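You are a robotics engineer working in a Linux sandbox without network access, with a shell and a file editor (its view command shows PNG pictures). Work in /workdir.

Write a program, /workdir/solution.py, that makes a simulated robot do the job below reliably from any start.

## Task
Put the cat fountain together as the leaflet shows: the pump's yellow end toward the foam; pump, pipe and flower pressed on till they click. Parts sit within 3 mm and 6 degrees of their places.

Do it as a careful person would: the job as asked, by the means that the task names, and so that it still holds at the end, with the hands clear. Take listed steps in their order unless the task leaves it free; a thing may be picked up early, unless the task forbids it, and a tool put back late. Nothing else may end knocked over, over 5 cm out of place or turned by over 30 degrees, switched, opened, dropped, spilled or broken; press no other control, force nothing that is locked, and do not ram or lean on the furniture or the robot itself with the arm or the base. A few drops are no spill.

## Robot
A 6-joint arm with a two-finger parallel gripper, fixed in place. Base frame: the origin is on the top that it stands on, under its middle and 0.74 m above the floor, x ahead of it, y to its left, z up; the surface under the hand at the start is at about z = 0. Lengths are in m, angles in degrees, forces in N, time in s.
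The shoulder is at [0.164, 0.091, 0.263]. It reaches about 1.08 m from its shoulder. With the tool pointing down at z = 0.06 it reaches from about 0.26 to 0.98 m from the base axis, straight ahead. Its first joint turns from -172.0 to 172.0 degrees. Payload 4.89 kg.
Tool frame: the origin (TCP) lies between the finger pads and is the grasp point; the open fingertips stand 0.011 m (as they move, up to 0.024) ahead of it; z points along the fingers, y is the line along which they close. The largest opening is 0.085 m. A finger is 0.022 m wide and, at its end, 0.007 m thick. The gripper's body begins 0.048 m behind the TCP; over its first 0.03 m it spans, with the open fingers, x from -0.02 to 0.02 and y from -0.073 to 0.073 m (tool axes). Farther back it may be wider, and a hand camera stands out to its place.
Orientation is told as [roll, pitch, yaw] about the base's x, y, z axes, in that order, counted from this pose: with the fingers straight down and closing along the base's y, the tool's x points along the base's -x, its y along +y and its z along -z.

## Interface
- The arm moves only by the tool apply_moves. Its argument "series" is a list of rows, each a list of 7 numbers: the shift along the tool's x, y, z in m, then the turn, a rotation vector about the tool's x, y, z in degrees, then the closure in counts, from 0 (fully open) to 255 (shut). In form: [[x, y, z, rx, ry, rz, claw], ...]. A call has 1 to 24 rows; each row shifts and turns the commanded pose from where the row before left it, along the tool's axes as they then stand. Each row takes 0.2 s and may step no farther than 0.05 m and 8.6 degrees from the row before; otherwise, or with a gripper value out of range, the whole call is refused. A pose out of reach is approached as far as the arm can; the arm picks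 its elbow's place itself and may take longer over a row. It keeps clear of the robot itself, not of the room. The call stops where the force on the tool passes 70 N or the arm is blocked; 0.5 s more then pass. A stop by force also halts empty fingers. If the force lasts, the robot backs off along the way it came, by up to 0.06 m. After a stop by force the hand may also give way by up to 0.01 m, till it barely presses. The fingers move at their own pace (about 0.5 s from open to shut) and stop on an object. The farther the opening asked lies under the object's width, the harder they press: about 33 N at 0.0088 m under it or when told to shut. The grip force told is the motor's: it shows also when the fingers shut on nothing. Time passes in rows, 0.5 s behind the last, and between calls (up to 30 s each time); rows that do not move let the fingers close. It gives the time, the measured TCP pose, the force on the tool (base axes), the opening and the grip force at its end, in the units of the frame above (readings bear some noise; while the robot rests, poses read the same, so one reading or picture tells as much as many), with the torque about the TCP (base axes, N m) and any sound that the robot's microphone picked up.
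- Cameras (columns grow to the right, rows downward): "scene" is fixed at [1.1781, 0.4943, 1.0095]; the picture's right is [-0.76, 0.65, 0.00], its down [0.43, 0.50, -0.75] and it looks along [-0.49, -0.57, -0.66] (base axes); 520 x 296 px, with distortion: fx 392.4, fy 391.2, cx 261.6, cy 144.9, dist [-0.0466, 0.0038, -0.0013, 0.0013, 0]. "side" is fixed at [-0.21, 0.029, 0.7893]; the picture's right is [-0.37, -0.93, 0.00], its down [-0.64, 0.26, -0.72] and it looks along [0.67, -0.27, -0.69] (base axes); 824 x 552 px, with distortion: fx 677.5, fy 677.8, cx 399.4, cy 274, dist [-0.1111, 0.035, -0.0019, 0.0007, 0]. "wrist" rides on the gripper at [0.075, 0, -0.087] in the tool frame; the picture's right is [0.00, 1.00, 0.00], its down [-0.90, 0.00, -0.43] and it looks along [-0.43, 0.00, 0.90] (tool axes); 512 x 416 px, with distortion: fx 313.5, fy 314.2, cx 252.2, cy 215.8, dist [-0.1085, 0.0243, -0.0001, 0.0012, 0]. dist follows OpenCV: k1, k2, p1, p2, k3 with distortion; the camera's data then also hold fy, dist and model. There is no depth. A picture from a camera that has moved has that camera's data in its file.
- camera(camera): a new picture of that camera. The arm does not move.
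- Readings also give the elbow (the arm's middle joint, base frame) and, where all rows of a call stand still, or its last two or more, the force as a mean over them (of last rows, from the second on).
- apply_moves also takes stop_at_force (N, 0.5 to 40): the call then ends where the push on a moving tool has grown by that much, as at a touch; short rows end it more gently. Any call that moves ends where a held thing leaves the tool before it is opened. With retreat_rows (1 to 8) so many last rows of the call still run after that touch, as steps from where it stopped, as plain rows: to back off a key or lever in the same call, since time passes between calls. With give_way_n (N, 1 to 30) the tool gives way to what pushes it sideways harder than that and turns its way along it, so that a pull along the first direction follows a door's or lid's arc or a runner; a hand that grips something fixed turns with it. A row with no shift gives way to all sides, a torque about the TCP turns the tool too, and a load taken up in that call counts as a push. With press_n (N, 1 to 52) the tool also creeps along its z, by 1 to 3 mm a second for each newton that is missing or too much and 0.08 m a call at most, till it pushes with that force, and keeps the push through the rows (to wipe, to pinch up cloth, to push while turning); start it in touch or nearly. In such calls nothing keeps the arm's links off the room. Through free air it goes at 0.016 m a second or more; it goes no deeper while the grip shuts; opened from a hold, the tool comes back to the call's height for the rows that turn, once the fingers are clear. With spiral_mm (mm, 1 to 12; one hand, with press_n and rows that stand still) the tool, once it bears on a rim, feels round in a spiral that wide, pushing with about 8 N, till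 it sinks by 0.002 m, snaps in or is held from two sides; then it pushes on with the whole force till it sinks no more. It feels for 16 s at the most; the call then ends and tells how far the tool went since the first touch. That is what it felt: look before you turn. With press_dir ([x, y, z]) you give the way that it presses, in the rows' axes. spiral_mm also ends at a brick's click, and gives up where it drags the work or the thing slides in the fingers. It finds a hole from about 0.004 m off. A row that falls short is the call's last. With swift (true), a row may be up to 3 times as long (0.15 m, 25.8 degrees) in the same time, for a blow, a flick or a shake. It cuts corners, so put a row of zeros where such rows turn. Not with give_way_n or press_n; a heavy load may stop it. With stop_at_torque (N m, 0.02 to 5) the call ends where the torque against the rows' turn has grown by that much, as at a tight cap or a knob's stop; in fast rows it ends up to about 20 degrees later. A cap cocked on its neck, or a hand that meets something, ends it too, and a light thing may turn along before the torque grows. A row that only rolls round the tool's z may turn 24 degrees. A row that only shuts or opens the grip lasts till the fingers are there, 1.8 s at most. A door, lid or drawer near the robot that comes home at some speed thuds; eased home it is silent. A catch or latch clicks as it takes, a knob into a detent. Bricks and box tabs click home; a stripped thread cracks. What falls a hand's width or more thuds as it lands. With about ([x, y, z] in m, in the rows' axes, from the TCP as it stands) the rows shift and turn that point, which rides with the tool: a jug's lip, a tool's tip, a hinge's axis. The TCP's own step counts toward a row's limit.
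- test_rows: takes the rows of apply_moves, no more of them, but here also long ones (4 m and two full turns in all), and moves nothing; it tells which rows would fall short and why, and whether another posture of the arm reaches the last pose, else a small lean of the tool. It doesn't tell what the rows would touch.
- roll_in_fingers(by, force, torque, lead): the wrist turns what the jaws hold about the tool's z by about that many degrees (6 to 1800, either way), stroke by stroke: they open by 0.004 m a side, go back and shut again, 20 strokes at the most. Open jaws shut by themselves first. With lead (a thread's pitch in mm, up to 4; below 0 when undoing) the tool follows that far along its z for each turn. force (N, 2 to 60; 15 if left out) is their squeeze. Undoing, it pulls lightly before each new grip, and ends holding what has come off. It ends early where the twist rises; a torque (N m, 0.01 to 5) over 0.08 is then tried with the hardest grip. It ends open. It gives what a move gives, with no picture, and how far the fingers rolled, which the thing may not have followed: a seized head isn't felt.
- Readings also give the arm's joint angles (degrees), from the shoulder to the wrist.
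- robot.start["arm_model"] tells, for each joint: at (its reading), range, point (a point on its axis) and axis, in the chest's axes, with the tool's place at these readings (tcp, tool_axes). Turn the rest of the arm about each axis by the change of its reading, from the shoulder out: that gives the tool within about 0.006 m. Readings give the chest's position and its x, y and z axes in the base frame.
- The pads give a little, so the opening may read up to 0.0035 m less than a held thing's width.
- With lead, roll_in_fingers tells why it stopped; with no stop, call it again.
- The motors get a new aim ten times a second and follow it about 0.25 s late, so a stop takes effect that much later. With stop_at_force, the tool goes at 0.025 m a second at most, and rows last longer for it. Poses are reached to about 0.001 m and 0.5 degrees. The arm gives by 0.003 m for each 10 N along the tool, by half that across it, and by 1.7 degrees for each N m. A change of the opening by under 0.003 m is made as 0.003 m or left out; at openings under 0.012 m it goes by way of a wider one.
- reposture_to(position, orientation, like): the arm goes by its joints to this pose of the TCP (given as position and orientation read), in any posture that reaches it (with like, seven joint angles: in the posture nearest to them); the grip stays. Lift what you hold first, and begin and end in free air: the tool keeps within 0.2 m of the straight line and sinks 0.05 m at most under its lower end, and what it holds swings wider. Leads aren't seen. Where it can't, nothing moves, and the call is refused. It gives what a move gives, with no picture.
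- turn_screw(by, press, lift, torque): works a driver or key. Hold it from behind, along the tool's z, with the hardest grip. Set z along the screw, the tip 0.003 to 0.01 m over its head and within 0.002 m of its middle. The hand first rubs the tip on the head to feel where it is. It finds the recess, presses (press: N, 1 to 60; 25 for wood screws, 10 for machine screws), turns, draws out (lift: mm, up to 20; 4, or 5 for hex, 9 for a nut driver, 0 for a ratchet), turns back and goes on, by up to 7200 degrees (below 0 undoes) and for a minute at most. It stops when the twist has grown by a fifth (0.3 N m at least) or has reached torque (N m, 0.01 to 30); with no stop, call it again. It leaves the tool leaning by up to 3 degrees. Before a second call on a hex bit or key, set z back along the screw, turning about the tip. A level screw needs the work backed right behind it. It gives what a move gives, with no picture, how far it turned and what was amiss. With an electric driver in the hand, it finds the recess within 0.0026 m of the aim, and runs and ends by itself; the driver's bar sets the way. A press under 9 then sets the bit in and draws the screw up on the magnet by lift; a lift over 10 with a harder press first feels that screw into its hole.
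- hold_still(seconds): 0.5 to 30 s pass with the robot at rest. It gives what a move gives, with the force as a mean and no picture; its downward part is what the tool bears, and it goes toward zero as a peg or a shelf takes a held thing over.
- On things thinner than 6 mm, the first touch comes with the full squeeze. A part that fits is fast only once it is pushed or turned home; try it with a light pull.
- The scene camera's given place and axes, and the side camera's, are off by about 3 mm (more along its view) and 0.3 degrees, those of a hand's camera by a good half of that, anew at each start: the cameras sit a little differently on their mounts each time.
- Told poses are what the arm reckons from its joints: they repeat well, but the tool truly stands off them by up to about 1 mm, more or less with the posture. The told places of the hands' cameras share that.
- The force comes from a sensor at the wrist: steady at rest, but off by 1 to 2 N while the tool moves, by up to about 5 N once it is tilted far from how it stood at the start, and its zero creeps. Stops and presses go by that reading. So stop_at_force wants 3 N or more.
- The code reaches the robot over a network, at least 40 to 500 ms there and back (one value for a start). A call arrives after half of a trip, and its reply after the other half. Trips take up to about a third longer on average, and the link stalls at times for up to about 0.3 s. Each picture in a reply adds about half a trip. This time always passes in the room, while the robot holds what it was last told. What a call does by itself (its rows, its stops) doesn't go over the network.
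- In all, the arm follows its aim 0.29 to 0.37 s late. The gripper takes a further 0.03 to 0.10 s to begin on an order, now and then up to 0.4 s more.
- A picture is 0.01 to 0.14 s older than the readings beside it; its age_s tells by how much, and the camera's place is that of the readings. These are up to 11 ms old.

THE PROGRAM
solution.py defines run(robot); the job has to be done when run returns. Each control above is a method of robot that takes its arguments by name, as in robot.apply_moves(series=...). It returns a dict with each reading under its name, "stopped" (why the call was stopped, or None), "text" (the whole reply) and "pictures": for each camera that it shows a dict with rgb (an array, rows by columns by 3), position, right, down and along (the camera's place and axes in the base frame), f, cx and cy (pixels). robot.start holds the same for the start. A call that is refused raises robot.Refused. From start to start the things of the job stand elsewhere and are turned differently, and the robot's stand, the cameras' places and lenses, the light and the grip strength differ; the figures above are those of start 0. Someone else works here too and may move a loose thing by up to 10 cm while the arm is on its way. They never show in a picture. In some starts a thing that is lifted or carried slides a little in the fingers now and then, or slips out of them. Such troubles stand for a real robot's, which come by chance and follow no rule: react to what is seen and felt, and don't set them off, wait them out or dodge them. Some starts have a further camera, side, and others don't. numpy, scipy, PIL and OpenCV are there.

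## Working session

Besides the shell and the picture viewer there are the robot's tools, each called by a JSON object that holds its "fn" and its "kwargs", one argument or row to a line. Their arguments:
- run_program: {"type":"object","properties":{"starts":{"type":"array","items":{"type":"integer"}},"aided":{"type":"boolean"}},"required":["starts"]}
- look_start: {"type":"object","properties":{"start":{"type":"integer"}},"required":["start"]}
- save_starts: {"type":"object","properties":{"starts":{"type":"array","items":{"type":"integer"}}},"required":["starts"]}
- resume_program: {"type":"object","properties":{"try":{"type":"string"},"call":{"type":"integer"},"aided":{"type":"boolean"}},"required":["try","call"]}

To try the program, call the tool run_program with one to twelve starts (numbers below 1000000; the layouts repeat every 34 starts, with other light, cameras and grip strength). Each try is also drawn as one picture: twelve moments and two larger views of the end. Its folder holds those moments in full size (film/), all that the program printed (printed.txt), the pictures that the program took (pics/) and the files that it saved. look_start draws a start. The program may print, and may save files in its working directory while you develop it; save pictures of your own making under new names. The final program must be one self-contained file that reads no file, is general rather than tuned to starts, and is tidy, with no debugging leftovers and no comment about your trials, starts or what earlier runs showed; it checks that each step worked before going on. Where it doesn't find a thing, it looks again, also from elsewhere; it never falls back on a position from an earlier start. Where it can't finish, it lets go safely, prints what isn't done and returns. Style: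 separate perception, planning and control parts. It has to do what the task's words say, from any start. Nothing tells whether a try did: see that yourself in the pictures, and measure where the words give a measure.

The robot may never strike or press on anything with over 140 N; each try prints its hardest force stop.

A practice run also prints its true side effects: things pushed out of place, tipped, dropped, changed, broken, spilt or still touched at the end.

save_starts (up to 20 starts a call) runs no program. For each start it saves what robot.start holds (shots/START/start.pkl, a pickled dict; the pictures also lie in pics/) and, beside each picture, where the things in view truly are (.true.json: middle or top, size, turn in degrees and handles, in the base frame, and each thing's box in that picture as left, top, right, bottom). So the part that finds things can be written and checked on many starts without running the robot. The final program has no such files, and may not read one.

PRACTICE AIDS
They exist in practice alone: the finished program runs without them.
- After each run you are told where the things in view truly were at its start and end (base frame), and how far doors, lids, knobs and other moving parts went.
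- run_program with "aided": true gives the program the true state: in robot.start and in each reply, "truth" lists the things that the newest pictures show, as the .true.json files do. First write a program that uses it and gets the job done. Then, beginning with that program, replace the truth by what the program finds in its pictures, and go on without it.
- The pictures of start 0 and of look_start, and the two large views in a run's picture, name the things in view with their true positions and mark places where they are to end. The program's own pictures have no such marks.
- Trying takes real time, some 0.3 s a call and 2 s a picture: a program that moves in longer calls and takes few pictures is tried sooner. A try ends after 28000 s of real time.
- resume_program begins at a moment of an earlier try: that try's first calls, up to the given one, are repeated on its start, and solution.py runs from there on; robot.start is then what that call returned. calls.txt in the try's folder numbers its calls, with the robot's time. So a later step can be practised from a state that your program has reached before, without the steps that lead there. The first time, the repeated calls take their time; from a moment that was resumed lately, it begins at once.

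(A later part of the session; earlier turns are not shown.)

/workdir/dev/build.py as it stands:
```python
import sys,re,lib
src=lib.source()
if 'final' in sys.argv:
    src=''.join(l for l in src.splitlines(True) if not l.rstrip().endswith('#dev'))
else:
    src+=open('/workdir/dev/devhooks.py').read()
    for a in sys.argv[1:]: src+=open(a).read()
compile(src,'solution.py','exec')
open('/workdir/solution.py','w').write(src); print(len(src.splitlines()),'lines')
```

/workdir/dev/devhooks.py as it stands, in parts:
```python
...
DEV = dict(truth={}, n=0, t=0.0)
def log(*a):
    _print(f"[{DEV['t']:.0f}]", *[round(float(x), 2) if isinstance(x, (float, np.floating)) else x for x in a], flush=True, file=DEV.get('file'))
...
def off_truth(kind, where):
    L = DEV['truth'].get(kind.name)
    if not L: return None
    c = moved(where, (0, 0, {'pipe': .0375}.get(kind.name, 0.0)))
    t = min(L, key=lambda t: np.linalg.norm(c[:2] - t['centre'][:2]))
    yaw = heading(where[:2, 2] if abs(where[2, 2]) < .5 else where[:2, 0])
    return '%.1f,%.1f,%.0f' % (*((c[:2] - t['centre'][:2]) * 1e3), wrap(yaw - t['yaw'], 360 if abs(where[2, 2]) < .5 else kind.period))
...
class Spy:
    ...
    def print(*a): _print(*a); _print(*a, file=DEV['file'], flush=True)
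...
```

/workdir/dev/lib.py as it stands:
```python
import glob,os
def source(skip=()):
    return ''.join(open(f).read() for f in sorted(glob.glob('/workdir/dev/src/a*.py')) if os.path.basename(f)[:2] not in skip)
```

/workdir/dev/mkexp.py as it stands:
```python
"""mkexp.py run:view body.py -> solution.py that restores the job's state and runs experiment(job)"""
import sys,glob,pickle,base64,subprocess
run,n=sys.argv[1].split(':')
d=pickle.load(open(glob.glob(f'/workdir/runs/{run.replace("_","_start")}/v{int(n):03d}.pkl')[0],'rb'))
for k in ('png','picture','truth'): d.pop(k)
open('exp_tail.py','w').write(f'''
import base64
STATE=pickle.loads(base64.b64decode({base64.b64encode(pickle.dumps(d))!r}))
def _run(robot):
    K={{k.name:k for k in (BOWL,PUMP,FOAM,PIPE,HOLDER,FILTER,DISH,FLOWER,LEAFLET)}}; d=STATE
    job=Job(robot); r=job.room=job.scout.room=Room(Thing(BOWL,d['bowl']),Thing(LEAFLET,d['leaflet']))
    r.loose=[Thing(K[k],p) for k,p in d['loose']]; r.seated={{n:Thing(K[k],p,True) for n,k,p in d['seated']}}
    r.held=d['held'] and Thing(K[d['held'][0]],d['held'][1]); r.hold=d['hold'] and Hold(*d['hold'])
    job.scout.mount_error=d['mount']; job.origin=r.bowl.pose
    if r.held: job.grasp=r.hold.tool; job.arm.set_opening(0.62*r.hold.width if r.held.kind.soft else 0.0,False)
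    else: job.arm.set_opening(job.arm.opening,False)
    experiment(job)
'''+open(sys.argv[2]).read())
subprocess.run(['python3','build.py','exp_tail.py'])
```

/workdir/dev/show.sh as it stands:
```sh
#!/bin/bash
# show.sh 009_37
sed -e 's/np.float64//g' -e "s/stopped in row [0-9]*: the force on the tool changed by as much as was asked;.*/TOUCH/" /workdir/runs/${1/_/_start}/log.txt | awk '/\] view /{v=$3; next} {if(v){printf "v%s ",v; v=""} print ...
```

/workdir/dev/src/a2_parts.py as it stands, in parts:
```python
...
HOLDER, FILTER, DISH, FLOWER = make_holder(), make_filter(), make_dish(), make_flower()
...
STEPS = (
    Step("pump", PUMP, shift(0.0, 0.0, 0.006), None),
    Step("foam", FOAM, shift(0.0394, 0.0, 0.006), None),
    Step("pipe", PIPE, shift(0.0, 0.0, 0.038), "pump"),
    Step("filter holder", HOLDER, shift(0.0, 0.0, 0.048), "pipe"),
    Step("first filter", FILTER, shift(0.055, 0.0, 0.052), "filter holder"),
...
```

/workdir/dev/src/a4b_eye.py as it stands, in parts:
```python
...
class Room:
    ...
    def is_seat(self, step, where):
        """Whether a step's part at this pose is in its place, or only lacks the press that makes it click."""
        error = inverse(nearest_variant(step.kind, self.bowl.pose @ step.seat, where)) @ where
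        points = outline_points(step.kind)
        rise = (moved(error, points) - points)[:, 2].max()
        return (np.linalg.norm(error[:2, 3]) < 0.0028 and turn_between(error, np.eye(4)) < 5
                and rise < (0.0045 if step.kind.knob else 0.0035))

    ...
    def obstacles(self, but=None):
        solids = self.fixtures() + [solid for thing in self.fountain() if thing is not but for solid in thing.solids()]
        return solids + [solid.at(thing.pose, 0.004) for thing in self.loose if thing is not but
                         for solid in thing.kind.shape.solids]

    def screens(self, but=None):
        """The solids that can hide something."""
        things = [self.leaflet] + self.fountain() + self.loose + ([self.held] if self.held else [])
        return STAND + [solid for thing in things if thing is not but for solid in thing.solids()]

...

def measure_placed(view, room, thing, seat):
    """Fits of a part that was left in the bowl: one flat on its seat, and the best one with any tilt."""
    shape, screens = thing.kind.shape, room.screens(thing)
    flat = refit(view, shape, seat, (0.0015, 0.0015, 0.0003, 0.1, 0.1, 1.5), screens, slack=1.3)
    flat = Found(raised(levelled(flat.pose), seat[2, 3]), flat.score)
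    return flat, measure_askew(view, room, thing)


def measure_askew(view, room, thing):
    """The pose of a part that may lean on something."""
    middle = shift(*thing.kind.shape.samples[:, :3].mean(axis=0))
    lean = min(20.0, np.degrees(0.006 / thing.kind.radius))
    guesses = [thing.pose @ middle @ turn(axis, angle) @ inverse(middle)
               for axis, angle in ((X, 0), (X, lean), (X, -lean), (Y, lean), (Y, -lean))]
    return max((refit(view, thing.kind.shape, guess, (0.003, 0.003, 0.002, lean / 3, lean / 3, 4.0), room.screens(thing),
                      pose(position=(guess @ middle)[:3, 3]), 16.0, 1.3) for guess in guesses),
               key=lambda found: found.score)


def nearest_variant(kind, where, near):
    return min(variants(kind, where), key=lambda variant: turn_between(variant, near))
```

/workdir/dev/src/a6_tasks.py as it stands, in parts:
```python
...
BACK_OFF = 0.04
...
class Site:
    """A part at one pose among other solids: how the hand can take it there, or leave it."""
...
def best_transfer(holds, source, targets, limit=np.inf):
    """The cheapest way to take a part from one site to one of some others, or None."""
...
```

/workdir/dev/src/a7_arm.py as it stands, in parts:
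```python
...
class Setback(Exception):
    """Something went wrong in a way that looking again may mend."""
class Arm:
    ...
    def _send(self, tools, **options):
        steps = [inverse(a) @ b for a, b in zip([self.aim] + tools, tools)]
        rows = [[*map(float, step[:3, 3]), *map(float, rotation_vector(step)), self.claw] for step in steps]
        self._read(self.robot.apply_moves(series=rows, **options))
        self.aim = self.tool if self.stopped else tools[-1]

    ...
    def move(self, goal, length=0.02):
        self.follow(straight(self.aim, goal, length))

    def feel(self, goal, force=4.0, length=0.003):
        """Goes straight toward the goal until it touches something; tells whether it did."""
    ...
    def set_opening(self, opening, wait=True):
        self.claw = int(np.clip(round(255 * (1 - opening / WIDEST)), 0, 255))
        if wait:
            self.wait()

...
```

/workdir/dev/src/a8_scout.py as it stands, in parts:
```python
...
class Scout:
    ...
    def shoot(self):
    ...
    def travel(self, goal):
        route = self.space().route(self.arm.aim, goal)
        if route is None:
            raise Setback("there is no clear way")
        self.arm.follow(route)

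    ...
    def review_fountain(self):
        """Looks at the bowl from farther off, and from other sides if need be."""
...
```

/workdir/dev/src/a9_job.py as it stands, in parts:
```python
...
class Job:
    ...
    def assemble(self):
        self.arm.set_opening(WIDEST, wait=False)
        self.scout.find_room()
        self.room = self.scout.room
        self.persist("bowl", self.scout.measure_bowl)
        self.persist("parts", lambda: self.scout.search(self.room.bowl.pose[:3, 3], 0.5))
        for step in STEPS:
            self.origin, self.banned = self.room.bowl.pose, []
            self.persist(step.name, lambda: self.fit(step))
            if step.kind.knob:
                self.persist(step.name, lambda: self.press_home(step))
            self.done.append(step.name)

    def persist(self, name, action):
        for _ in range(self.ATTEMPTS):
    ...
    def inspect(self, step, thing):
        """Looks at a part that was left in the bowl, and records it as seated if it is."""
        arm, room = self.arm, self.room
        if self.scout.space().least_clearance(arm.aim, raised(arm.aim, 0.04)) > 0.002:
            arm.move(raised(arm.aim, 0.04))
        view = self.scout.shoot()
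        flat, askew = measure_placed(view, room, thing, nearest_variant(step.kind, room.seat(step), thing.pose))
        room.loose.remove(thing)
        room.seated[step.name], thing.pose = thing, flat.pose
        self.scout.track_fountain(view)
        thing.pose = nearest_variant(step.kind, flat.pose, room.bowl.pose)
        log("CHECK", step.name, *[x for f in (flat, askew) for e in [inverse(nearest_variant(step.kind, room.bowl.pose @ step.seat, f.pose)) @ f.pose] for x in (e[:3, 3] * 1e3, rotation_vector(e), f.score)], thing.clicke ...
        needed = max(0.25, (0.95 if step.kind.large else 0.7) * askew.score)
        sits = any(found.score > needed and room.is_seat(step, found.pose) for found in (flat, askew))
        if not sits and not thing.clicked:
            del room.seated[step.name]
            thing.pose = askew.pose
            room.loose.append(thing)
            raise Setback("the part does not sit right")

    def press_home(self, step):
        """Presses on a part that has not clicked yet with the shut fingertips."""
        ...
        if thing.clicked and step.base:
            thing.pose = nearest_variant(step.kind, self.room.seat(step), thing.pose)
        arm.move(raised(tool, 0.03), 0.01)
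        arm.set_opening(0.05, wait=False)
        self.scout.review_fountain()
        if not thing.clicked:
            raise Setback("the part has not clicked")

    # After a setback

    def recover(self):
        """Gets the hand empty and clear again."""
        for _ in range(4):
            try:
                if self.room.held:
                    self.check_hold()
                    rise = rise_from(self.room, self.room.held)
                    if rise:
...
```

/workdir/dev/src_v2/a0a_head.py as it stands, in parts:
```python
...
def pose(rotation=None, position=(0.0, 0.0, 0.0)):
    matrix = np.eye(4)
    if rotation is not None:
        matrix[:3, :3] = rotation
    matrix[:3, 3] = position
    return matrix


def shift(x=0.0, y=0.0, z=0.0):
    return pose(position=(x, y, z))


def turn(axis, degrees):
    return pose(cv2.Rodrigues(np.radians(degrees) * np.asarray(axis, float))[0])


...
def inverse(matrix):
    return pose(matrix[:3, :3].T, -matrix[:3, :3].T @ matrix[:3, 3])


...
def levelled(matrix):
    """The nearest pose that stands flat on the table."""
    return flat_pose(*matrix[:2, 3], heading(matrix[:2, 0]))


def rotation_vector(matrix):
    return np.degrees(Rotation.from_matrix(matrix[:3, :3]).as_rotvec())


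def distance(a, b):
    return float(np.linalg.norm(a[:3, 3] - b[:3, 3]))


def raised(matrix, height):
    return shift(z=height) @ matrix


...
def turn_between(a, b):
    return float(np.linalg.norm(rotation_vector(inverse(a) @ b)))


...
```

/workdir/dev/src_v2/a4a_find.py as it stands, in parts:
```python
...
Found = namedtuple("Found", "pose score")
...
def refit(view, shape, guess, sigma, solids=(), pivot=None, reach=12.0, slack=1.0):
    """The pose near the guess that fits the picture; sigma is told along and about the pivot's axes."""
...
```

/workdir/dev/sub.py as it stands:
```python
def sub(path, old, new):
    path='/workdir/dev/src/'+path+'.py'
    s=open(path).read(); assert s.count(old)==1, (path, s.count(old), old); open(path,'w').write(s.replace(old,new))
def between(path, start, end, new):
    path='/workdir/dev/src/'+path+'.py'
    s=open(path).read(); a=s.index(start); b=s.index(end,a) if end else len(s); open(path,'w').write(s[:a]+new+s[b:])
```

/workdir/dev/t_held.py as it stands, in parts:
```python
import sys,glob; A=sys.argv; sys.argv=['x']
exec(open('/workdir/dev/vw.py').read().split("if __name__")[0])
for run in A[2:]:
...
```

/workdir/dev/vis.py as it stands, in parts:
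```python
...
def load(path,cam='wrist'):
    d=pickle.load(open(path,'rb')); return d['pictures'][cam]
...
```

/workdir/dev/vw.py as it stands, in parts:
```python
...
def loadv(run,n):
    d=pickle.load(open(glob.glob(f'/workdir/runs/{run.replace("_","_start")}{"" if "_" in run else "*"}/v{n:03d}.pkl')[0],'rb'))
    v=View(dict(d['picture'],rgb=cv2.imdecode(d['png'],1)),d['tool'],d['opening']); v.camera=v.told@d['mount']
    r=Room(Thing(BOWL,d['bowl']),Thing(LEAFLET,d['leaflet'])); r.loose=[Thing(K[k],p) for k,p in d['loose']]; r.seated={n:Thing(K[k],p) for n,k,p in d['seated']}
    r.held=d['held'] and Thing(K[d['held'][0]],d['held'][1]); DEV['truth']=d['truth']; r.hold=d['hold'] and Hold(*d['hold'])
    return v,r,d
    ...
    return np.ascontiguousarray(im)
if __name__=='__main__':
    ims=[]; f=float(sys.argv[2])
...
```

```bash
cd /workdir/dev && tail -4 ../runs/011_start42/calls.txt; cat > exp2.py <<'EOF'
def experiment(job):
    arm,room=job.arm,job.room; step=STEPS[-1]
    thing=[t for t in room.loose if t.kind is FLOWER][0]
    view=job.scout.shoot()
    f=measure_askew(view,room,thing); where=raised(levelled(f.pose),0.104); thing.pose=where
    goal=nearest_variant(FLOWER,room.bowl.pose@step.seat,where); ang=rotation_vector(inverse(where)@goal)[2]
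    log('angle',ang,DEV['truth']['flower'][0]['yaw'],DEV['truth']['bowl'][0]['yaw'])
    hold=min(FLOWER.holds,key=lambda h:turn_between(where@h.tool,arm.aim))
    arm.set_opening(0.07); tool=where@hold.tool
    arm.move(tool@shift(z=-0.02)); arm.move(tool,0.005); arm.set_opening(0.0); log('open',arm.opening)
    for k in range(1,5):
        arm._send([where@turn(Z,ang*k/4)@hold.tool]*2,stop_at_torque=0.3)
        job.scout.shoot(); log('turned',k,arm.stopped,arm.force,DEV['truth']['flower'][0]['yaw'],DEV['truth']['bowl'][0]['yaw'],arm.opening)
    arm.set_opening(0.07); arm.move(arm.aim@shift(z=-0.06)); job.scout.shoot()
    log('end',DEV['truth']['flower'][0],DEV['truth']['bowl'][0]['yaw'])
EOF
python3 mkexp.py 011_42:92 exp2.py
```

```text
294 584.9 s apply_moves
295 586.2 s apply_moves
296 586.3 s camera
297 588.3 s apply_moves
2030 lines
```

{"fn": "resume_program", "kwargs": {
  "try": "011_start42",
  "call": 296,
  "aided": true
}}

```text
start 42: the program ran to its end; ended at 600 s after 16 calls; force stops 0; side effects: none; picture: runs/013_start42/film.png
truly, at the start (base frame, m): fountain bowl middle [0.44, -0.139, 0.035], turned 63.0 degrees; foam strainer middle [0.382, 0.313, 0.014], turned 169.0 degrees; filter holder middle [0.595, -0.323, 0.015], turned -37.0 degrees; carbon filter middle [0.657, -0.086, 0.008], turned 140.0 degrees; carbon filter middle [0.895, -0.287, 0.008], turned 158.0 degrees; drinking dish middle [0.39, 0.117, 0.017], turned -145.0 degrees; fountain pump middle [0.485, 0.316, 0.02], turned -79.0 degrees; riser pipe middle [0.725, -0.186, 0.011], turned -61.0 degrees; flower spout middle [0.891, -0.088, 0.014], turned 75.0 degrees
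truly, at the end (base frame, m): fountain bowl middle [0.443, -0.14, 0.035], turned 63.0 degrees; foam strainer middle [0.461, -0.104, 0.02], turned 63.0 degrees; filter holder middle [0.443, -0.14, 0.063], turned -117.0 degrees; carbon filter middle [0.469, -0.092, 0.06], turned 63.0 degrees; carbon filter middle [0.418, -0.189, 0.06], turned 63.0 degrees; drinking dish middle [0.444, -0.138, 0.088], turned -117.0 degrees; fountain pump middle [0.443, -0.14, 0.026], turned 63.0 degrees; flower spout middle [0.443, -0.14, 0.118], turned 63.0 degrees; leaflet middle [0.759, 0.165, 0.133], turned -52.0 degrees
```

```bash
cd /workdir/dev && ./show.sh 013_42 | cut -c1-260
```

```text
[585]    > taken
v1 [585] angle 0.21 63.0 63.0
[592] open 0.05
v2 [593] turned 1 None [-0.3 -0.1  0.1] 63.0 63.0 0.05
v3 [594] turned 2 None [-0.4 -0.1 -0.1] 63.0 63.0 0.05
v4 [595] turned 3 None [-0.1  0.2  0.1] 63.0 63.0 0.05
v5 [597] turned 4 None [-0.2 -0.1  0.1] 63.0 63.0 0.05
v6 [600] end {'name': 'flower spout', 'centre': [0.443, -0.14, 0.118], 'size': [0.054, 0.054, 0.028], 'yaw': 63.0, 'tilt': 0, 'foot_top_z': [0.104, 0.132]} 63.0
```

```bash
cd /workdir/dev && sed -i "s/^    log('angle',ang/    ang=8.0\n    log('angle',ang/" exp2.py && python3 mkexp.py 011_42:92 exp2.py
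```

```text
2031 lines
```

{"fn": "resume_program", "kwargs": {
  "try": "011_start42",
  "call": 296,
  "aided": true
}}

```text
start 42: the program ran to its end; ended at 600 s after 16 calls; force stops 0; side effects: none; picture: runs/014_start42/film.png
truly, at the start (base frame, m): fountain bowl middle [0.44, -0.139, 0.035], turned 63.0 degrees; foam strainer middle [0.382, 0.313, 0.014], turned 169.0 degrees; filter holder middle [0.595, -0.323, 0.015], turned -37.0 degrees; carbon filter middle [0.657, -0.086, 0.008], turned 140.0 degrees; carbon filter middle [0.895, -0.287, 0.008], turned 158.0 degrees; drinking dish middle [0.39, 0.117, 0.017], turned -145.0 degrees; fountain pump middle [0.485, 0.316, 0.02], turned -79.0 degrees; riser pipe middle [0.725, -0.186, 0.011], turned -61.0 degrees; flower spout middle [0.891, -0.088, 0.014], turned 75.0 degrees
truly, at the end (base frame, m): fountain bowl middle [0.443, -0.14, 0.035], turned 63.0 degrees; filter holder middle [0.443, -0.14, 0.063], turned -117.0 degrees; drinking dish middle [0.443, -0.138, 0.088], turned -117.0 degrees; flower spout middle [0.443, -0.14, 0.118], turned 71.0 degrees; leaflet middle [0.759, 0.165, 0.133], turned -52.0 degrees
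```

```bash
cd /workdir/dev && ./show.sh 014_42 | cut -c1-260
```

```text
[585]    > taken
v1 [585] angle 8.0 63.0 63.0
[592] open 0.05
v2 [593] turned 1 None [0.1 1.  2.4] 64.0 63.0 0.05
v3 [594] turned 2 None [-0.4  0.7  2.6] 66.0 63.0 0.05
v4 [595] turned 3 None [-0.4  0.6  2.4] 68.0 63.0 0.05
v5 [597] turned 4 None [0.3 2.7 3.3] 71.0 63.0 0.05
v6 [600] end {'name': 'flower spout', 'centre': [0.443, -0.14, 0.118], 'size': [0.054, 0.054, 0.028], 'yaw': 71.0, 'tilt': 0, 'foot_top_z': [0.104, 0.132]} 63.0
```

```bash
cd /workdir/dev && python3 - <<'EOF'
from sub import *
sub('a4b_eye','''    flat = refit(view, shape, seat, (0.0015, 0.0015, 0.0003, 0.1, 0.1, 1.5), screens, slack=1.3)
''','''    twist = np.degrees(0.0025 / thing.kind.radius)
    flat = refit(view, shape, seat, (0.0015, 0.0015, 0.0003, 0.1, 0.1, twist), screens, reach=16.0, slack=1.3)
''')
between('a4b_eye','def measure_placed','def measure_askew','''def measure_flat(view, room, thing, seat):
    """The pose of a part that lies flat on its seat."""
    sigma = (0.0015, 0.0015, 0.0003, 0.1, 0.1, min(5.0, np.degrees(0.0025 / thing.kind.radius)))
    where, score = refit(view, thing.kind.shape, seat, sigma, room.screens(thing), reach=16.0, slack=1.3)
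    return Found(raised(levelled(where), seat[2, 3]), score)


''')
sub('a9_job','''        flat, askew = measure_placed(view, room, thing, nearest_variant(step.kind, room.seat(step), thing.pose))
''','''        flat = measure_flat(view, room, thing, nearest_variant(step.kind, room.seat(step), thing.pose))
        askew = measure_askew(view, room, thing)
''')
sub('a9_job','''                self.persist(step.name, lambda: self.press_home(step))
''','''                self.persist(step.name, lambda: self.press_home(step))
            if step.kind is FLOWER:
                self.persist(step.name, lambda: self.turn_square(step))
''')
sub('a9_job','''    # After a setback
''','''    def turn_square(self, step):
        """A round joint clicks at any angle, so the part is turned afterwards if it is not square with the bowl."""
        arm, room, thing = self.arm, self.room, self.room.seated[step.name]
        view = self.scout.review_fountain()
        seat = nearest_variant(step.kind, room.seat(step), thing.pose)
        thing.pose = max((measure_flat(view, room, thing, seat @ turn(Z, yaw)) for yaw in (0, -20, 20)),
                         key=lambda found: found.score).pose
        seat = pose(nearest_variant(step.kind, seat, thing.pose)[:3, :3], thing.pose[:3, 3])
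        log("SQUARE", rotation_vector(inverse(seat) @ thing.pose)[2], off_truth(FLOWER, thing.pose))  #dev
        if turn_between(seat, thing.pose) < 3:
            return
        source, target = (Site(step.kind, where, room.obstacles(thing), 0.001) for where in (thing.pose, seat))
        transfer = best_transfer(step.kind.holds, source, [target])
        if transfer is None:
            raise Setback("the fingers cannot get at the part")
        arm.set_opening(transfer.opening, wait=False)
        self.scout.travel(thing.pose @ transfer.hold.tool @ shift(z=-BACK_OFF))
        if not arm.feel(thing.pose @ transfer.hold.tool, 6.0, 0.005):
            arm.set_opening(0.0)
            arm.move(seat @ transfer.hold.tool)
            arm.set_opening(transfer.opening)
        arm.move(arm.aim @ shift(z=-BACK_OFF), 0.015)
        raise Setback("the part sat crooked")

    # After a setback
''')
EOF
python3 build.py; cat > t_flat.py <<'EOF'
import sys,glob; A=sys.argv; sys.argv=['x']
exec(open('/workdir/dev/vw.py').read().split("if __name__")[0])
for path in sorted(glob.glob('/workdir/runs/01[014]*')):
    run=path.split('/')[-1].replace('_start','_')
    for f in sorted(glob.glob(path+'/v*.pkl')):
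        n=int(f[-7:-4]); d=pickle.load(open(f,'rb'))
        if not ('inspect' in d['label'] or (run=='014_42' and n==6)): continue
        v,r,d=loadv(run,n); step=STEPS[len(r.seated)]
        thing=min([t for t in r.loose if t.kind is step.kind],key=lambda t:distance(t.pose,r.seat(step)))
        seat=nearest_variant(step.kind,r.seat(step),thing.pose)
        flat=measure_flat(v,r,thing,seat); askew=measure_askew(v,r,thing)
        needed = max(0.25, (0.95 if step.kind.large else 0.7) * askew.score)
        sits = [bool(found.score > needed and r.is_seat(step, found.pose)) for found in (flat, askew)]
        e=inverse(seat)@flat.pose
        print(run,n,step.name,e[:2,3]*1e3,'yaw %.1f'%rotation_vector(e)[2],'%.2f %.2f'%(flat.score,askew.score),sits,'' if any(sits) else 'NOT', [round(measure_flat(v,r,thing,seat@turn(Z,y)).score,2) for y in (-20,20)] if step.kind is FLOWER else '')
EOF
python3 t_flat.py | grep -E "flower|NOT|False"
```

```text
2029 lines
010_37 12 pump [ 0.31 -0.35] yaw -0.5 0.63 0.76 [True, False]  
010_37 18 foam [-0.21 -0.6 ] yaw -0.2 0.70 0.89 [True, False]  
010_37 63 flower [ 0.25 -0.6 ] yaw 0.1 0.66 0.66 [True, True]  [np.float64(0.65), np.float64(0.65)]
010_40 25 foam [ 0.05 -0.83] yaw 0.2 0.70 0.74 [True, False]  
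010_40 48 first filter [-0.48 -0.73] yaw 0.1 0.81 0.82 [False, False] NOT 
010_40 54 first filter [-0.7  -0.34] yaw -0.3 0.81 0.82 [False, False] NOT 
010_40 62 first filter [-0.34 -0.17] yaw -0.1 0.79 0.79 [False, False] NOT 
010_40 68 first filter [-0.45  0.17] yaw -0.0 0.82 0.83 [False, False] NOT 
010_40 74 first filter [-0.96  0.2 ] yaw -0.4 0.83 0.84 [False, False] NOT 
010_40 82 first filter [ 0.02 -0.23] yaw 0.2 0.78 0.81 [False, False] NOT 
010_55 21 foam [-0.77  0.28] yaw 0.2 0.71 0.85 [True, False]  
010_55 27 foam [0.42 0.26] yaw 0.4 0.69 0.74 [True, False]  
010_55 72 flower [ 0.27 -0.51] yaw -0.0 0.62 0.63 [True, True]  [np.float64(0.33), np.float64(0.33)]
011_41 14 pump [-0.12  0.27] yaw 0.0 0.53 0.69 [True, False]  
011_41 20 foam [-0.35  0.66] yaw 0.5 0.64 0.84 [True, False]  
011_41 57 flower [-0.41 -0.08] yaw -0.0 0.70 0.70 [True, True]  [np.float64(0.69), np.float64(0.69)]
011_42 50 foam [-0.36 -0.32] yaw 0.7 0.65 0.86 [True, False]  
011_42 92 flower [ 0.36 -0.5 ] yaw -7.5 0.55 0.57 [False, False] NOT [np.float64(0.55), np.float64(0.19)]
011_43 18 pump [0.81 0.12] yaw 0.4 0.56 0.73 [True, False]  
011_43 24 foam [-0.22 -0.71] yaw 0.9 0.68 0.87 [True, False]  
011_43 37 filter holder [-0.27 -0.16] yaw 0.0 0.74 0.79 [False, True]  
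011_43 61 flower [ 0.59 -0.82] yaw 0.2 0.67 0.68 [True, True]  [np.float64(0.66), np.float64(0.66)]
011_44 12 pump [-1.19 -0.11] yaw 0.3 0.62 0.73 [True, False]  
011_44 18 foam [ 0.68 -0.75] yaw -0.2 0.76 0.87 [True, False]  
011_44 67 dish [-0.05 -1.61] yaw -0.3 0.74 0.84 [False, False] NOT 
011_44 73 flower [-0.95  0.22] yaw 0.4 0.54 0.57 [True, True]  [np.float64(0.5), np.float64(0.42)]
014_42 6 flower [-0.2  -0.59] yaw 7.3 0.60 0.61 [False, False] NOT [np.float64(0.17), np.float64(0.6)]
```

```bash
cd /workdir/dev && python3 build.py && wc -l src/*.py ../solution.py && ls /workdir /workdir/dev | head -100
```

```text
2029 lines
   137 src/a0a_head.py
    38 src/a0b_hand.py
   119 src/a1_shapes.py
   209 src/a2_parts.py
   181 src/a3_fit.py
   132 src/a4a_find.py
   225 src/a4b_eye.py
   167 src/a5_plan.py
   221 src/a6_tasks.py
    82 src/a7_arm.py
   139 src/a8_scout.py
   332 src/a9_job.py
  2029 ../solution.py
  4011 total
/workdir:
dev
pics
runs
shots
solution.py
start0

/workdir/dev:
a.png
b.png
ba.py
ba2.py
brief.sh
build.py
c.png
common.py
crop.py
d.png
devhooks.py
exl.py
exp1.py
exp2.py
exp_tail.py
explore_lib.py
h1.txt
h2.txt
kin.py
lay.py
layouts.txt
leaflets.pkl
lib.py
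m2.py
mkexp.py
move.txt
move1.txt
proto_models.py
rect.py
selfcol.py
sheet0.png
sheet1.png
sheet2.png
show.sh
slides.py
spot_after.txt
spot_before.txt
src
src_v1
src_v2
sub.py
t_col.py
t_cols.py
t_dbg.py
t_find.py
t_flat.py
t_held.py
t_hue.py
t_leaf.py
t_leaf2.py
t_pipe.py
t_plan.py
t_pole.py
t_self.py
t_slips.py
t_spot.py
t_stand.py
t_true_hold.py
t_yaw.py
tumble.txt
tumble1.txt
vis.py
vw.py
```

```bash
cd /workdir/dev && cat src/a9_job.py
```

```text
# ======================================================================================
# Control: the job
# ======================================================================================

class Job:
    """Fetches and fits the parts one after the other, and mends what goes wrong."""

    ATTEMPTS = 10
    # Where a part is tried over its seat, one after the other: x, y and yaw.
    TRIALS = [(0.0, 0.0, 0.0)] + [(size * x, size * y, yaw) for size, yaw in ((0.0007, 0.0), (0.0008, 0.3), (0.0016, -0.3))
                                  for x, y in ((0, 1), (0, -1), (1, 0), (-1, 0))]

    def __init__(self, robot):
        self.arm = Arm(robot)
        self.scout = Scout(robot, self.arm)
        self.room = None
        self.done = []
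        self.grasp = None      # the tool in the held part's frame, as last known for sure
        self.origin = None     # where the part in work was last on the table
        self.banned = []       # tool poses from which a pick has failed

    def assemble(self):
        self.arm.set_opening(WIDEST, wait=False)
        self.scout.find_room()
        self.room = self.scout.room
        self.persist("bowl", self.scout.measure_bowl)
        self.persist("parts", lambda: self.scout.search(self.room.bowl.pose[:3, 3], 0.5))
        for step in STEPS:
            self.origin, self.banned = self.room.bowl.pose, []
            self.persist(step.name, lambda: self.fit(step))
            if step.kind.knob:
                self.persist(step.name, lambda: self.press_home(step))
            if step.kind is FLOWER:
                self.persist(step.name, lambda: self.turn_square(step))
            self.done.append(step.name)

    def persist(self, name, action):
        for _ in range(self.ATTEMPTS):
            try:
                return action()
            except Setback as setback:
                print(f"{name}: {setback}")
                self.recover()
        raise Setback(f"gave up on the {name}")

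    def fit(self, step):
        """Brings a step's part to its seat, by way of stopovers where that is needed."""
        for _ in range(4):
            if step.name in self.room.seated:
                return
            thing = self.locate(step.kind)
            transfer, direct = plan_transfer(self.room, thing, step, self.banned)
            if transfer is None:
                self.banned = []
                self.room.loose.remove(thing)
                raise Setback("there is no way to take the part there")
            log("PLAN", step.name, direct, transfer.cost, tilt(thing.pose @ transfer.hold.tool), tilt(transfer.target @ transfer.hold.tool))  #dev
            self.take(thing, transfer)
            if direct:
                return self.insert(step, transfer.target)
            self.put_down(transfer.target)
        raise Setback("the part does not come to lie as it should")

    def locate(self, kind):
        """The nearest part of a kind. If none is found, the whole table is looked over afresh."""
        room = self.room
        if kind in room.missing():
            self.scout.search(self.origin[:3, 3], 0.15, kind)
        if not any(thing.kind is kind for thing in room.loose):
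            room.loose = []
            room.fallen.add(kind)
            self.scout.search(self.origin[:3, 3], 0.5)
        things = [thing for thing in room.loose if thing.kind is kind]
        if not things:
            raise Setback("the part was not found")
        return min(things, key=lambda thing: distance(thing.pose, self.origin))

    # Taking a part

    def take(self, thing, transfer):
        arm, scout, room, hold = self.arm, self.scout, self.room, transfer.hold
        self.origin, rise = thing.pose, rise_from(room, thing)
        arm.set_opening(transfer.opening, wait=False)
        space, pick = scout.space(), thing.pose @ hold.tool
        back = next((back for back in (0.11, 0.08, 0.06) if space.least_clearance(
            pick @ shift(z=-back), pick @ shift(z=-BACK_OFF)) > 0.002), BACK_OFF)
        self.banned.append(pick)
        scout.travel(pick @ shift(z=-back))
        scout.confirm(thing)
        for _ in range(3):
            arm.move(thing.pose @ hold.tool @ shift(z=-BACK_OFF))
            if scout.confirm(thing):
                break
        self.origin, pick = thing.pose, thing.pose @ hold.tool
        arm.move(pick @ shift(z=0.005 - BACK_OFF))
        if arm.feel(pick, 6.0, 0.005):
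            arm.move(pick @ shift(z=-BACK_OFF))
            raise Setback("the fingers met something")
        arm.set_opening(0.62 * hold.width if thing.kind.soft else 0.0)
        log("gripped", arm.opening, hold.width, arm.grip_force)  #dev
        if not self.grips(thing.kind, hold):
            arm.set_opening(transfer.opening)
            arm.move(pick @ shift(z=-BACK_OFF))
            raise Setback("the fingers did not close on the part")
        self.banned.pop()
        room.loose.remove(thing)
        miss = inverse(pick) @ arm.tool
        self.grasp = hold.tool @ shift(miss[0, 3], 0.0, miss[2, 3]) @ turn(Y, rotation_vector(miss)[1])
        room.held, room.hold = thing, hold._replace(tool=self.grasp)
        arm.follow(plan_lift(scout.space(), arm.aim, rise))
        self.check_hold()

    def grips(self, kind, hold):
        if kind.soft:
            return self.arm.opening > self.arm.asked_opening() + 0.0008
        return abs(self.arm.opening - hold.width + 0.001) < 0.004

    def check_hold(self):
        """Measures the part in the fingers and gives the picture; it is a setback if the part is gone."""
        room, view = self.room, self.scout.shoot()
        found, slid = measure_held(view, room, view.tool @ inverse(self.grasp))
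        if slid or found.score < 0.25:
            self.arm.wait()
        if not self.grips(room.held.kind, room.hold):
            self.origin = room.held.pose
            self.abandon()
            raise Setback("the part has left the fingers")
        if found.score >= 0.25:
            room.held.pose = found.pose
            room.hold = room.hold._replace(tool=inverse(found.pose) @ view.tool)
            self.grasp = room.hold.tool if slid else self.grasp
        return view

    def abandon(self):
        """Gives up the held part. What is still between the fingers is first lowered on to what is beneath it."""
        arm, room = self.arm, self.room
        room.fallen.add(room.held.kind)
        room.held = None
        if arm.opening > arm.asked_opening() + 0.002:
            for _ in range(8):
                if arm.feel(raised(arm.aim, -0.04)):
                    break
            arm.set_opening(arm.opening + 0.012)
        arm.move(arm.aim @ shift(z=-BACK_OFF))

    # Putting it down

    def let_go(self, opening):
        arm, room, thing = self.arm, self.room, self.room.held
        thing.pose = arm.tool @ inverse(room.hold.tool)
        arm.set_opening(opening)
        room.held = None
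        return thing

    def put_down(self, place):
        """Leaves the held part on the table, at this place if it can be, else at a free one nearby."""
        arm, room, kind = self.arm, self.room, self.room.held.kind
        sites = stopovers(kind, kind.rest_like(place), place, room.obstacles(), room.spots())
        if room.has_space_for(Thing(kind, place)):
            sites.insert(0, Site(kind, place, room.obstacles(), spares=(0.012, 0.007)))
        place, opening = plan_release(room.hold, sites)
        if place is None:
            raise Setback("there is no place to put the part down")
        self.scout.travel(lifted(place @ room.hold.tool))
        self.check_hold()
        arm.move(raised(place, 0.008) @ room.hold.tool)
        arm.feel(raised(place, -0.004) @ room.hold.tool, 4.0, 0.002)
        thing = self.let_go(opening)
        thing.pose = self.origin = place
        room.loose.append(thing)
        arm.move(arm.aim @ shift(z=-BACK_OFF), 0.015)

    def insert(self, step, planned):
        """Carries the held part over its seat, feeds it in, lets go and looks at the result."""
        arm, room, kind = self.arm, self.room, step.kind
        variant = inverse(room.seat(step)) @ planned
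        hover = hover_height(kind, planned)
        self.scout.travel(plan_peek(self.scout.space(), kind, raised(planned, hover), room.hold))
        self.check_both()
        arm.move(raised(room.seat(step) @ variant, hover) @ room.hold.tool)
        level = kind.entry
        for trial in self.TRIALS:
            arm.move(raised(room.seat(step) @ variant, level + 0.008) @ room.hold.tool)
            self.check_both()
            seat = room.seat(step) @ variant
            _, opening = plan_release(room.hold, [seat_site(room, step, seat, room.obstacles())])
            if opening is None:
                raise Setback("the part cannot go in as it is held")
            clicks = arm.clicks
            level = self.feed(kind, seat @ flat_pose(*trial), level + 0.003)
            if level is None:
                break
        else:
            raise Setback("the part does not go in")
        if kind.knob and arm.clicks == clicks and tilt(arm.aim) < 15:
            arm.press_till_click(38.0, 0.004)
        thing = self.let_go(opening)
        thing.clicked = arm.clicks > clicks
        room.loose.append(thing)
        arm.move(arm.aim @ shift(z=-BACK_OFF), 0.015)
        self.inspect(step, thing)

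    def check_both(self):
        """Measures the held part and the bowl in one picture."""
        if not self.scout.track_fountain(self.check_hold()):
            raise Setback("the bowl has been moved")

    def feed(self, kind, seat, height):
        """Lowers the held part from this height. Gives None if it goes in, else the height at which it catches."""
        arm, hold = self.arm, self.room.hold
        arm.move(raised(seat, height) @ hold.tool)
        for force in kind.pushes:
            touched = arm.feel(raised(seat, -0.006) @ hold.tool, force, 0.001 if kind.soft else 0.002)
            error = inverse(seat) @ arm.tool @ inverse(hold.tool)
            log("touch", kind.name, error[:3, 3] * 1e3, rotation_vector(error), arm.force, touched)  #dev
            if touched and error[2, 3] < (0.0035 if kind.knob else 0.0024):
                return None
        if not kind.large:
            return kind.entry
        self.check_hold()  # a large part swings in the fingers where its edge catches
        return float(np.clip(error[2, 3], 0.003, kind.entry))

    def inspect(self, step, thing):
        """Looks at a part that was left in the bowl, and records it as seated if it is."""
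        arm, room = self.arm, self.room
        if self.scout.space().least_clearance(arm.aim, raised(arm.aim, 0.04)) > 0.002:
            arm.move(raised(arm.aim, 0.04))
        view = self.scout.shoot()
        flat = measure_flat(view, room, thing, nearest_variant(step.kind, room.seat(step), thing.pose))
        askew = measure_askew(view, room, thing)
        room.loose.remove(thing)
        room.seated[step.name], thing.pose = thing, flat.pose
        self.scout.track_fountain(view)
        thing.pose = nearest_variant(step.kind, flat.pose, room.bowl.pose)
        log("CHECK", step.name, *[x for f in (flat, askew) for e in [inverse(nearest_variant(step.kind, room.bowl.pose @ step.seat, f.pose)) @ f.pose] for x in (e[:3, 3] * 1e3, rotation_vector(e), f.score)], thing.clicked)  #dev
        needed = max(0.25, (0.95 if step.kind.large else 0.7) * askew.score)
        sits = any(found.score > needed and room.is_seat(step, found.pose) for found in (flat, askew))
        if not sits and not thing.clicked:
            del room.seated[step.name]
            thing.pose = askew.pose
            room.loose.append(thing)
            raise Setback("the part does not sit right")

    def press_home(self, step):
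        """Presses on a part that has not clicked yet with the shut fingertips."""
        arm, thing = self.arm, self.room.seated[step.name]
        if thing.clicked:
            return
        tool = plan_press(self.room, thing)
        if tool is None:
            raise Setback("the fingertips cannot get at the part")
        self.scout.travel(raised(tool, 0.03))
        arm.set_opening(0.0)
        clicks = arm.clicks
        arm.move(raised(tool, 0.008))
        if arm.feel(raised(tool, -0.006)) and arm.clicks == clicks:
            log("top", (arm.tool[2, 3] - tool[2, 3]) * 1e3)  #dev
            arm.press_till_click(45.0, 0.005)
        thing.clicked = arm.clicks > clicks
        if thing.clicked and step.base:
            thing.pose = nearest_variant(step.kind, self.room.seat(step), thing.pose)
        arm.move(raised(tool, 0.03), 0.01)
        arm.set_opening(0.05, wait=False)
        self.scout.review_fountain()
        if not thing.clicked:
            raise Setback("the part has not clicked")

    def turn_square(self, step):
        """A round joint clicks at any angle, so the part is turned afterwards if it is not square with the bowl."""
        arm, room, thing = self.arm, self.room, self.room.seated[step.name]
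        view = self.scout.review_fountain()
        seat = nearest_variant(step.kind, room.seat(step), thing.pose)
        thing.pose = max((measure_flat(view, room, thing, seat @ turn(Z, yaw)) for yaw in (0, -20, 20)),
                         key=lambda found: found.score).pose
        seat = pose(nearest_variant(step.kind, seat, thing.pose)[:3, :3], thing.pose[:3, 3])
        log("SQUARE", rotation_vector(inverse(seat) @ thing.pose)[2], off_truth(FLOWER, thing.pose))  #dev
        if turn_between(seat, thing.pose) < 3:
            return
        source, target = (Site(step.kind, where, room.obstacles(thing), 0.001) for where in (thing.pose, seat))
        transfer = best_transfer(step.kind.holds, source, [target])
        if transfer is None:
            raise Setback("the fingers cannot get at the part")
        arm.set_opening(transfer.opening, wait=False)
        self.scout.travel(thing.pose @ transfer.hold.tool @ shift(z=-BACK_OFF))
        if not arm.feel(thing.pose @ transfer.hold.tool, 6.0, 0.005):
            arm.set_opening(0.0)
            arm.move(seat @ transfer.hold.tool)
            arm.set_opening(transfer.opening)
        arm.move(arm.aim @ shift(z=-BACK_OFF), 0.015)
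        raise Setback("the part sat crooked")

    # After a setback

    def recover(self):
        """Gets the hand empty and clear again."""
        for _ in range(4):
            try:
                if self.room.held:
                    self.check_hold()
                    rise = rise_from(self.room, self.room.held)
                    if rise:
                        self.arm.move(raised(self.arm.aim, rise), 0.01)
                    self.put_down(self.origin)
                    self.scout.review_fountain()
                if self.scout.space().clearance(self.arm.aim) < 0.01:
                    self.arm.move(self.arm.aim @ shift(z=-0.03))
                return
            except Setback as setback:
                print(f"then: {setback}")
        raise Setback("the hand could not be freed")

    def finish(self):
        """Lets go of what is still held, low over whatever is beneath it, and draws the hand back."""
        arm = self.arm
        try:
            if self.room and self.room.held:
                self.abandon()
            if self.room and self.scout.space().least_clearance(arm.aim, raised(arm.aim, 0.08)) > 0:
                arm.move(raised(arm.aim, 0.08))
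        except Setback as setback:
            print(f"drawing back: {setback}")


def run(robot):
    job = Job(robot)
    try:
        job.assemble()
    except (Setback, robot.Refused) as reason:
        print(f"Stopped: {reason}")
    job.finish()
    undone = [step.name for step in STEPS if step.name not in job.done]
    print("Not done: " + ", ".join(undone) if undone else "The fountain is put together.")
```

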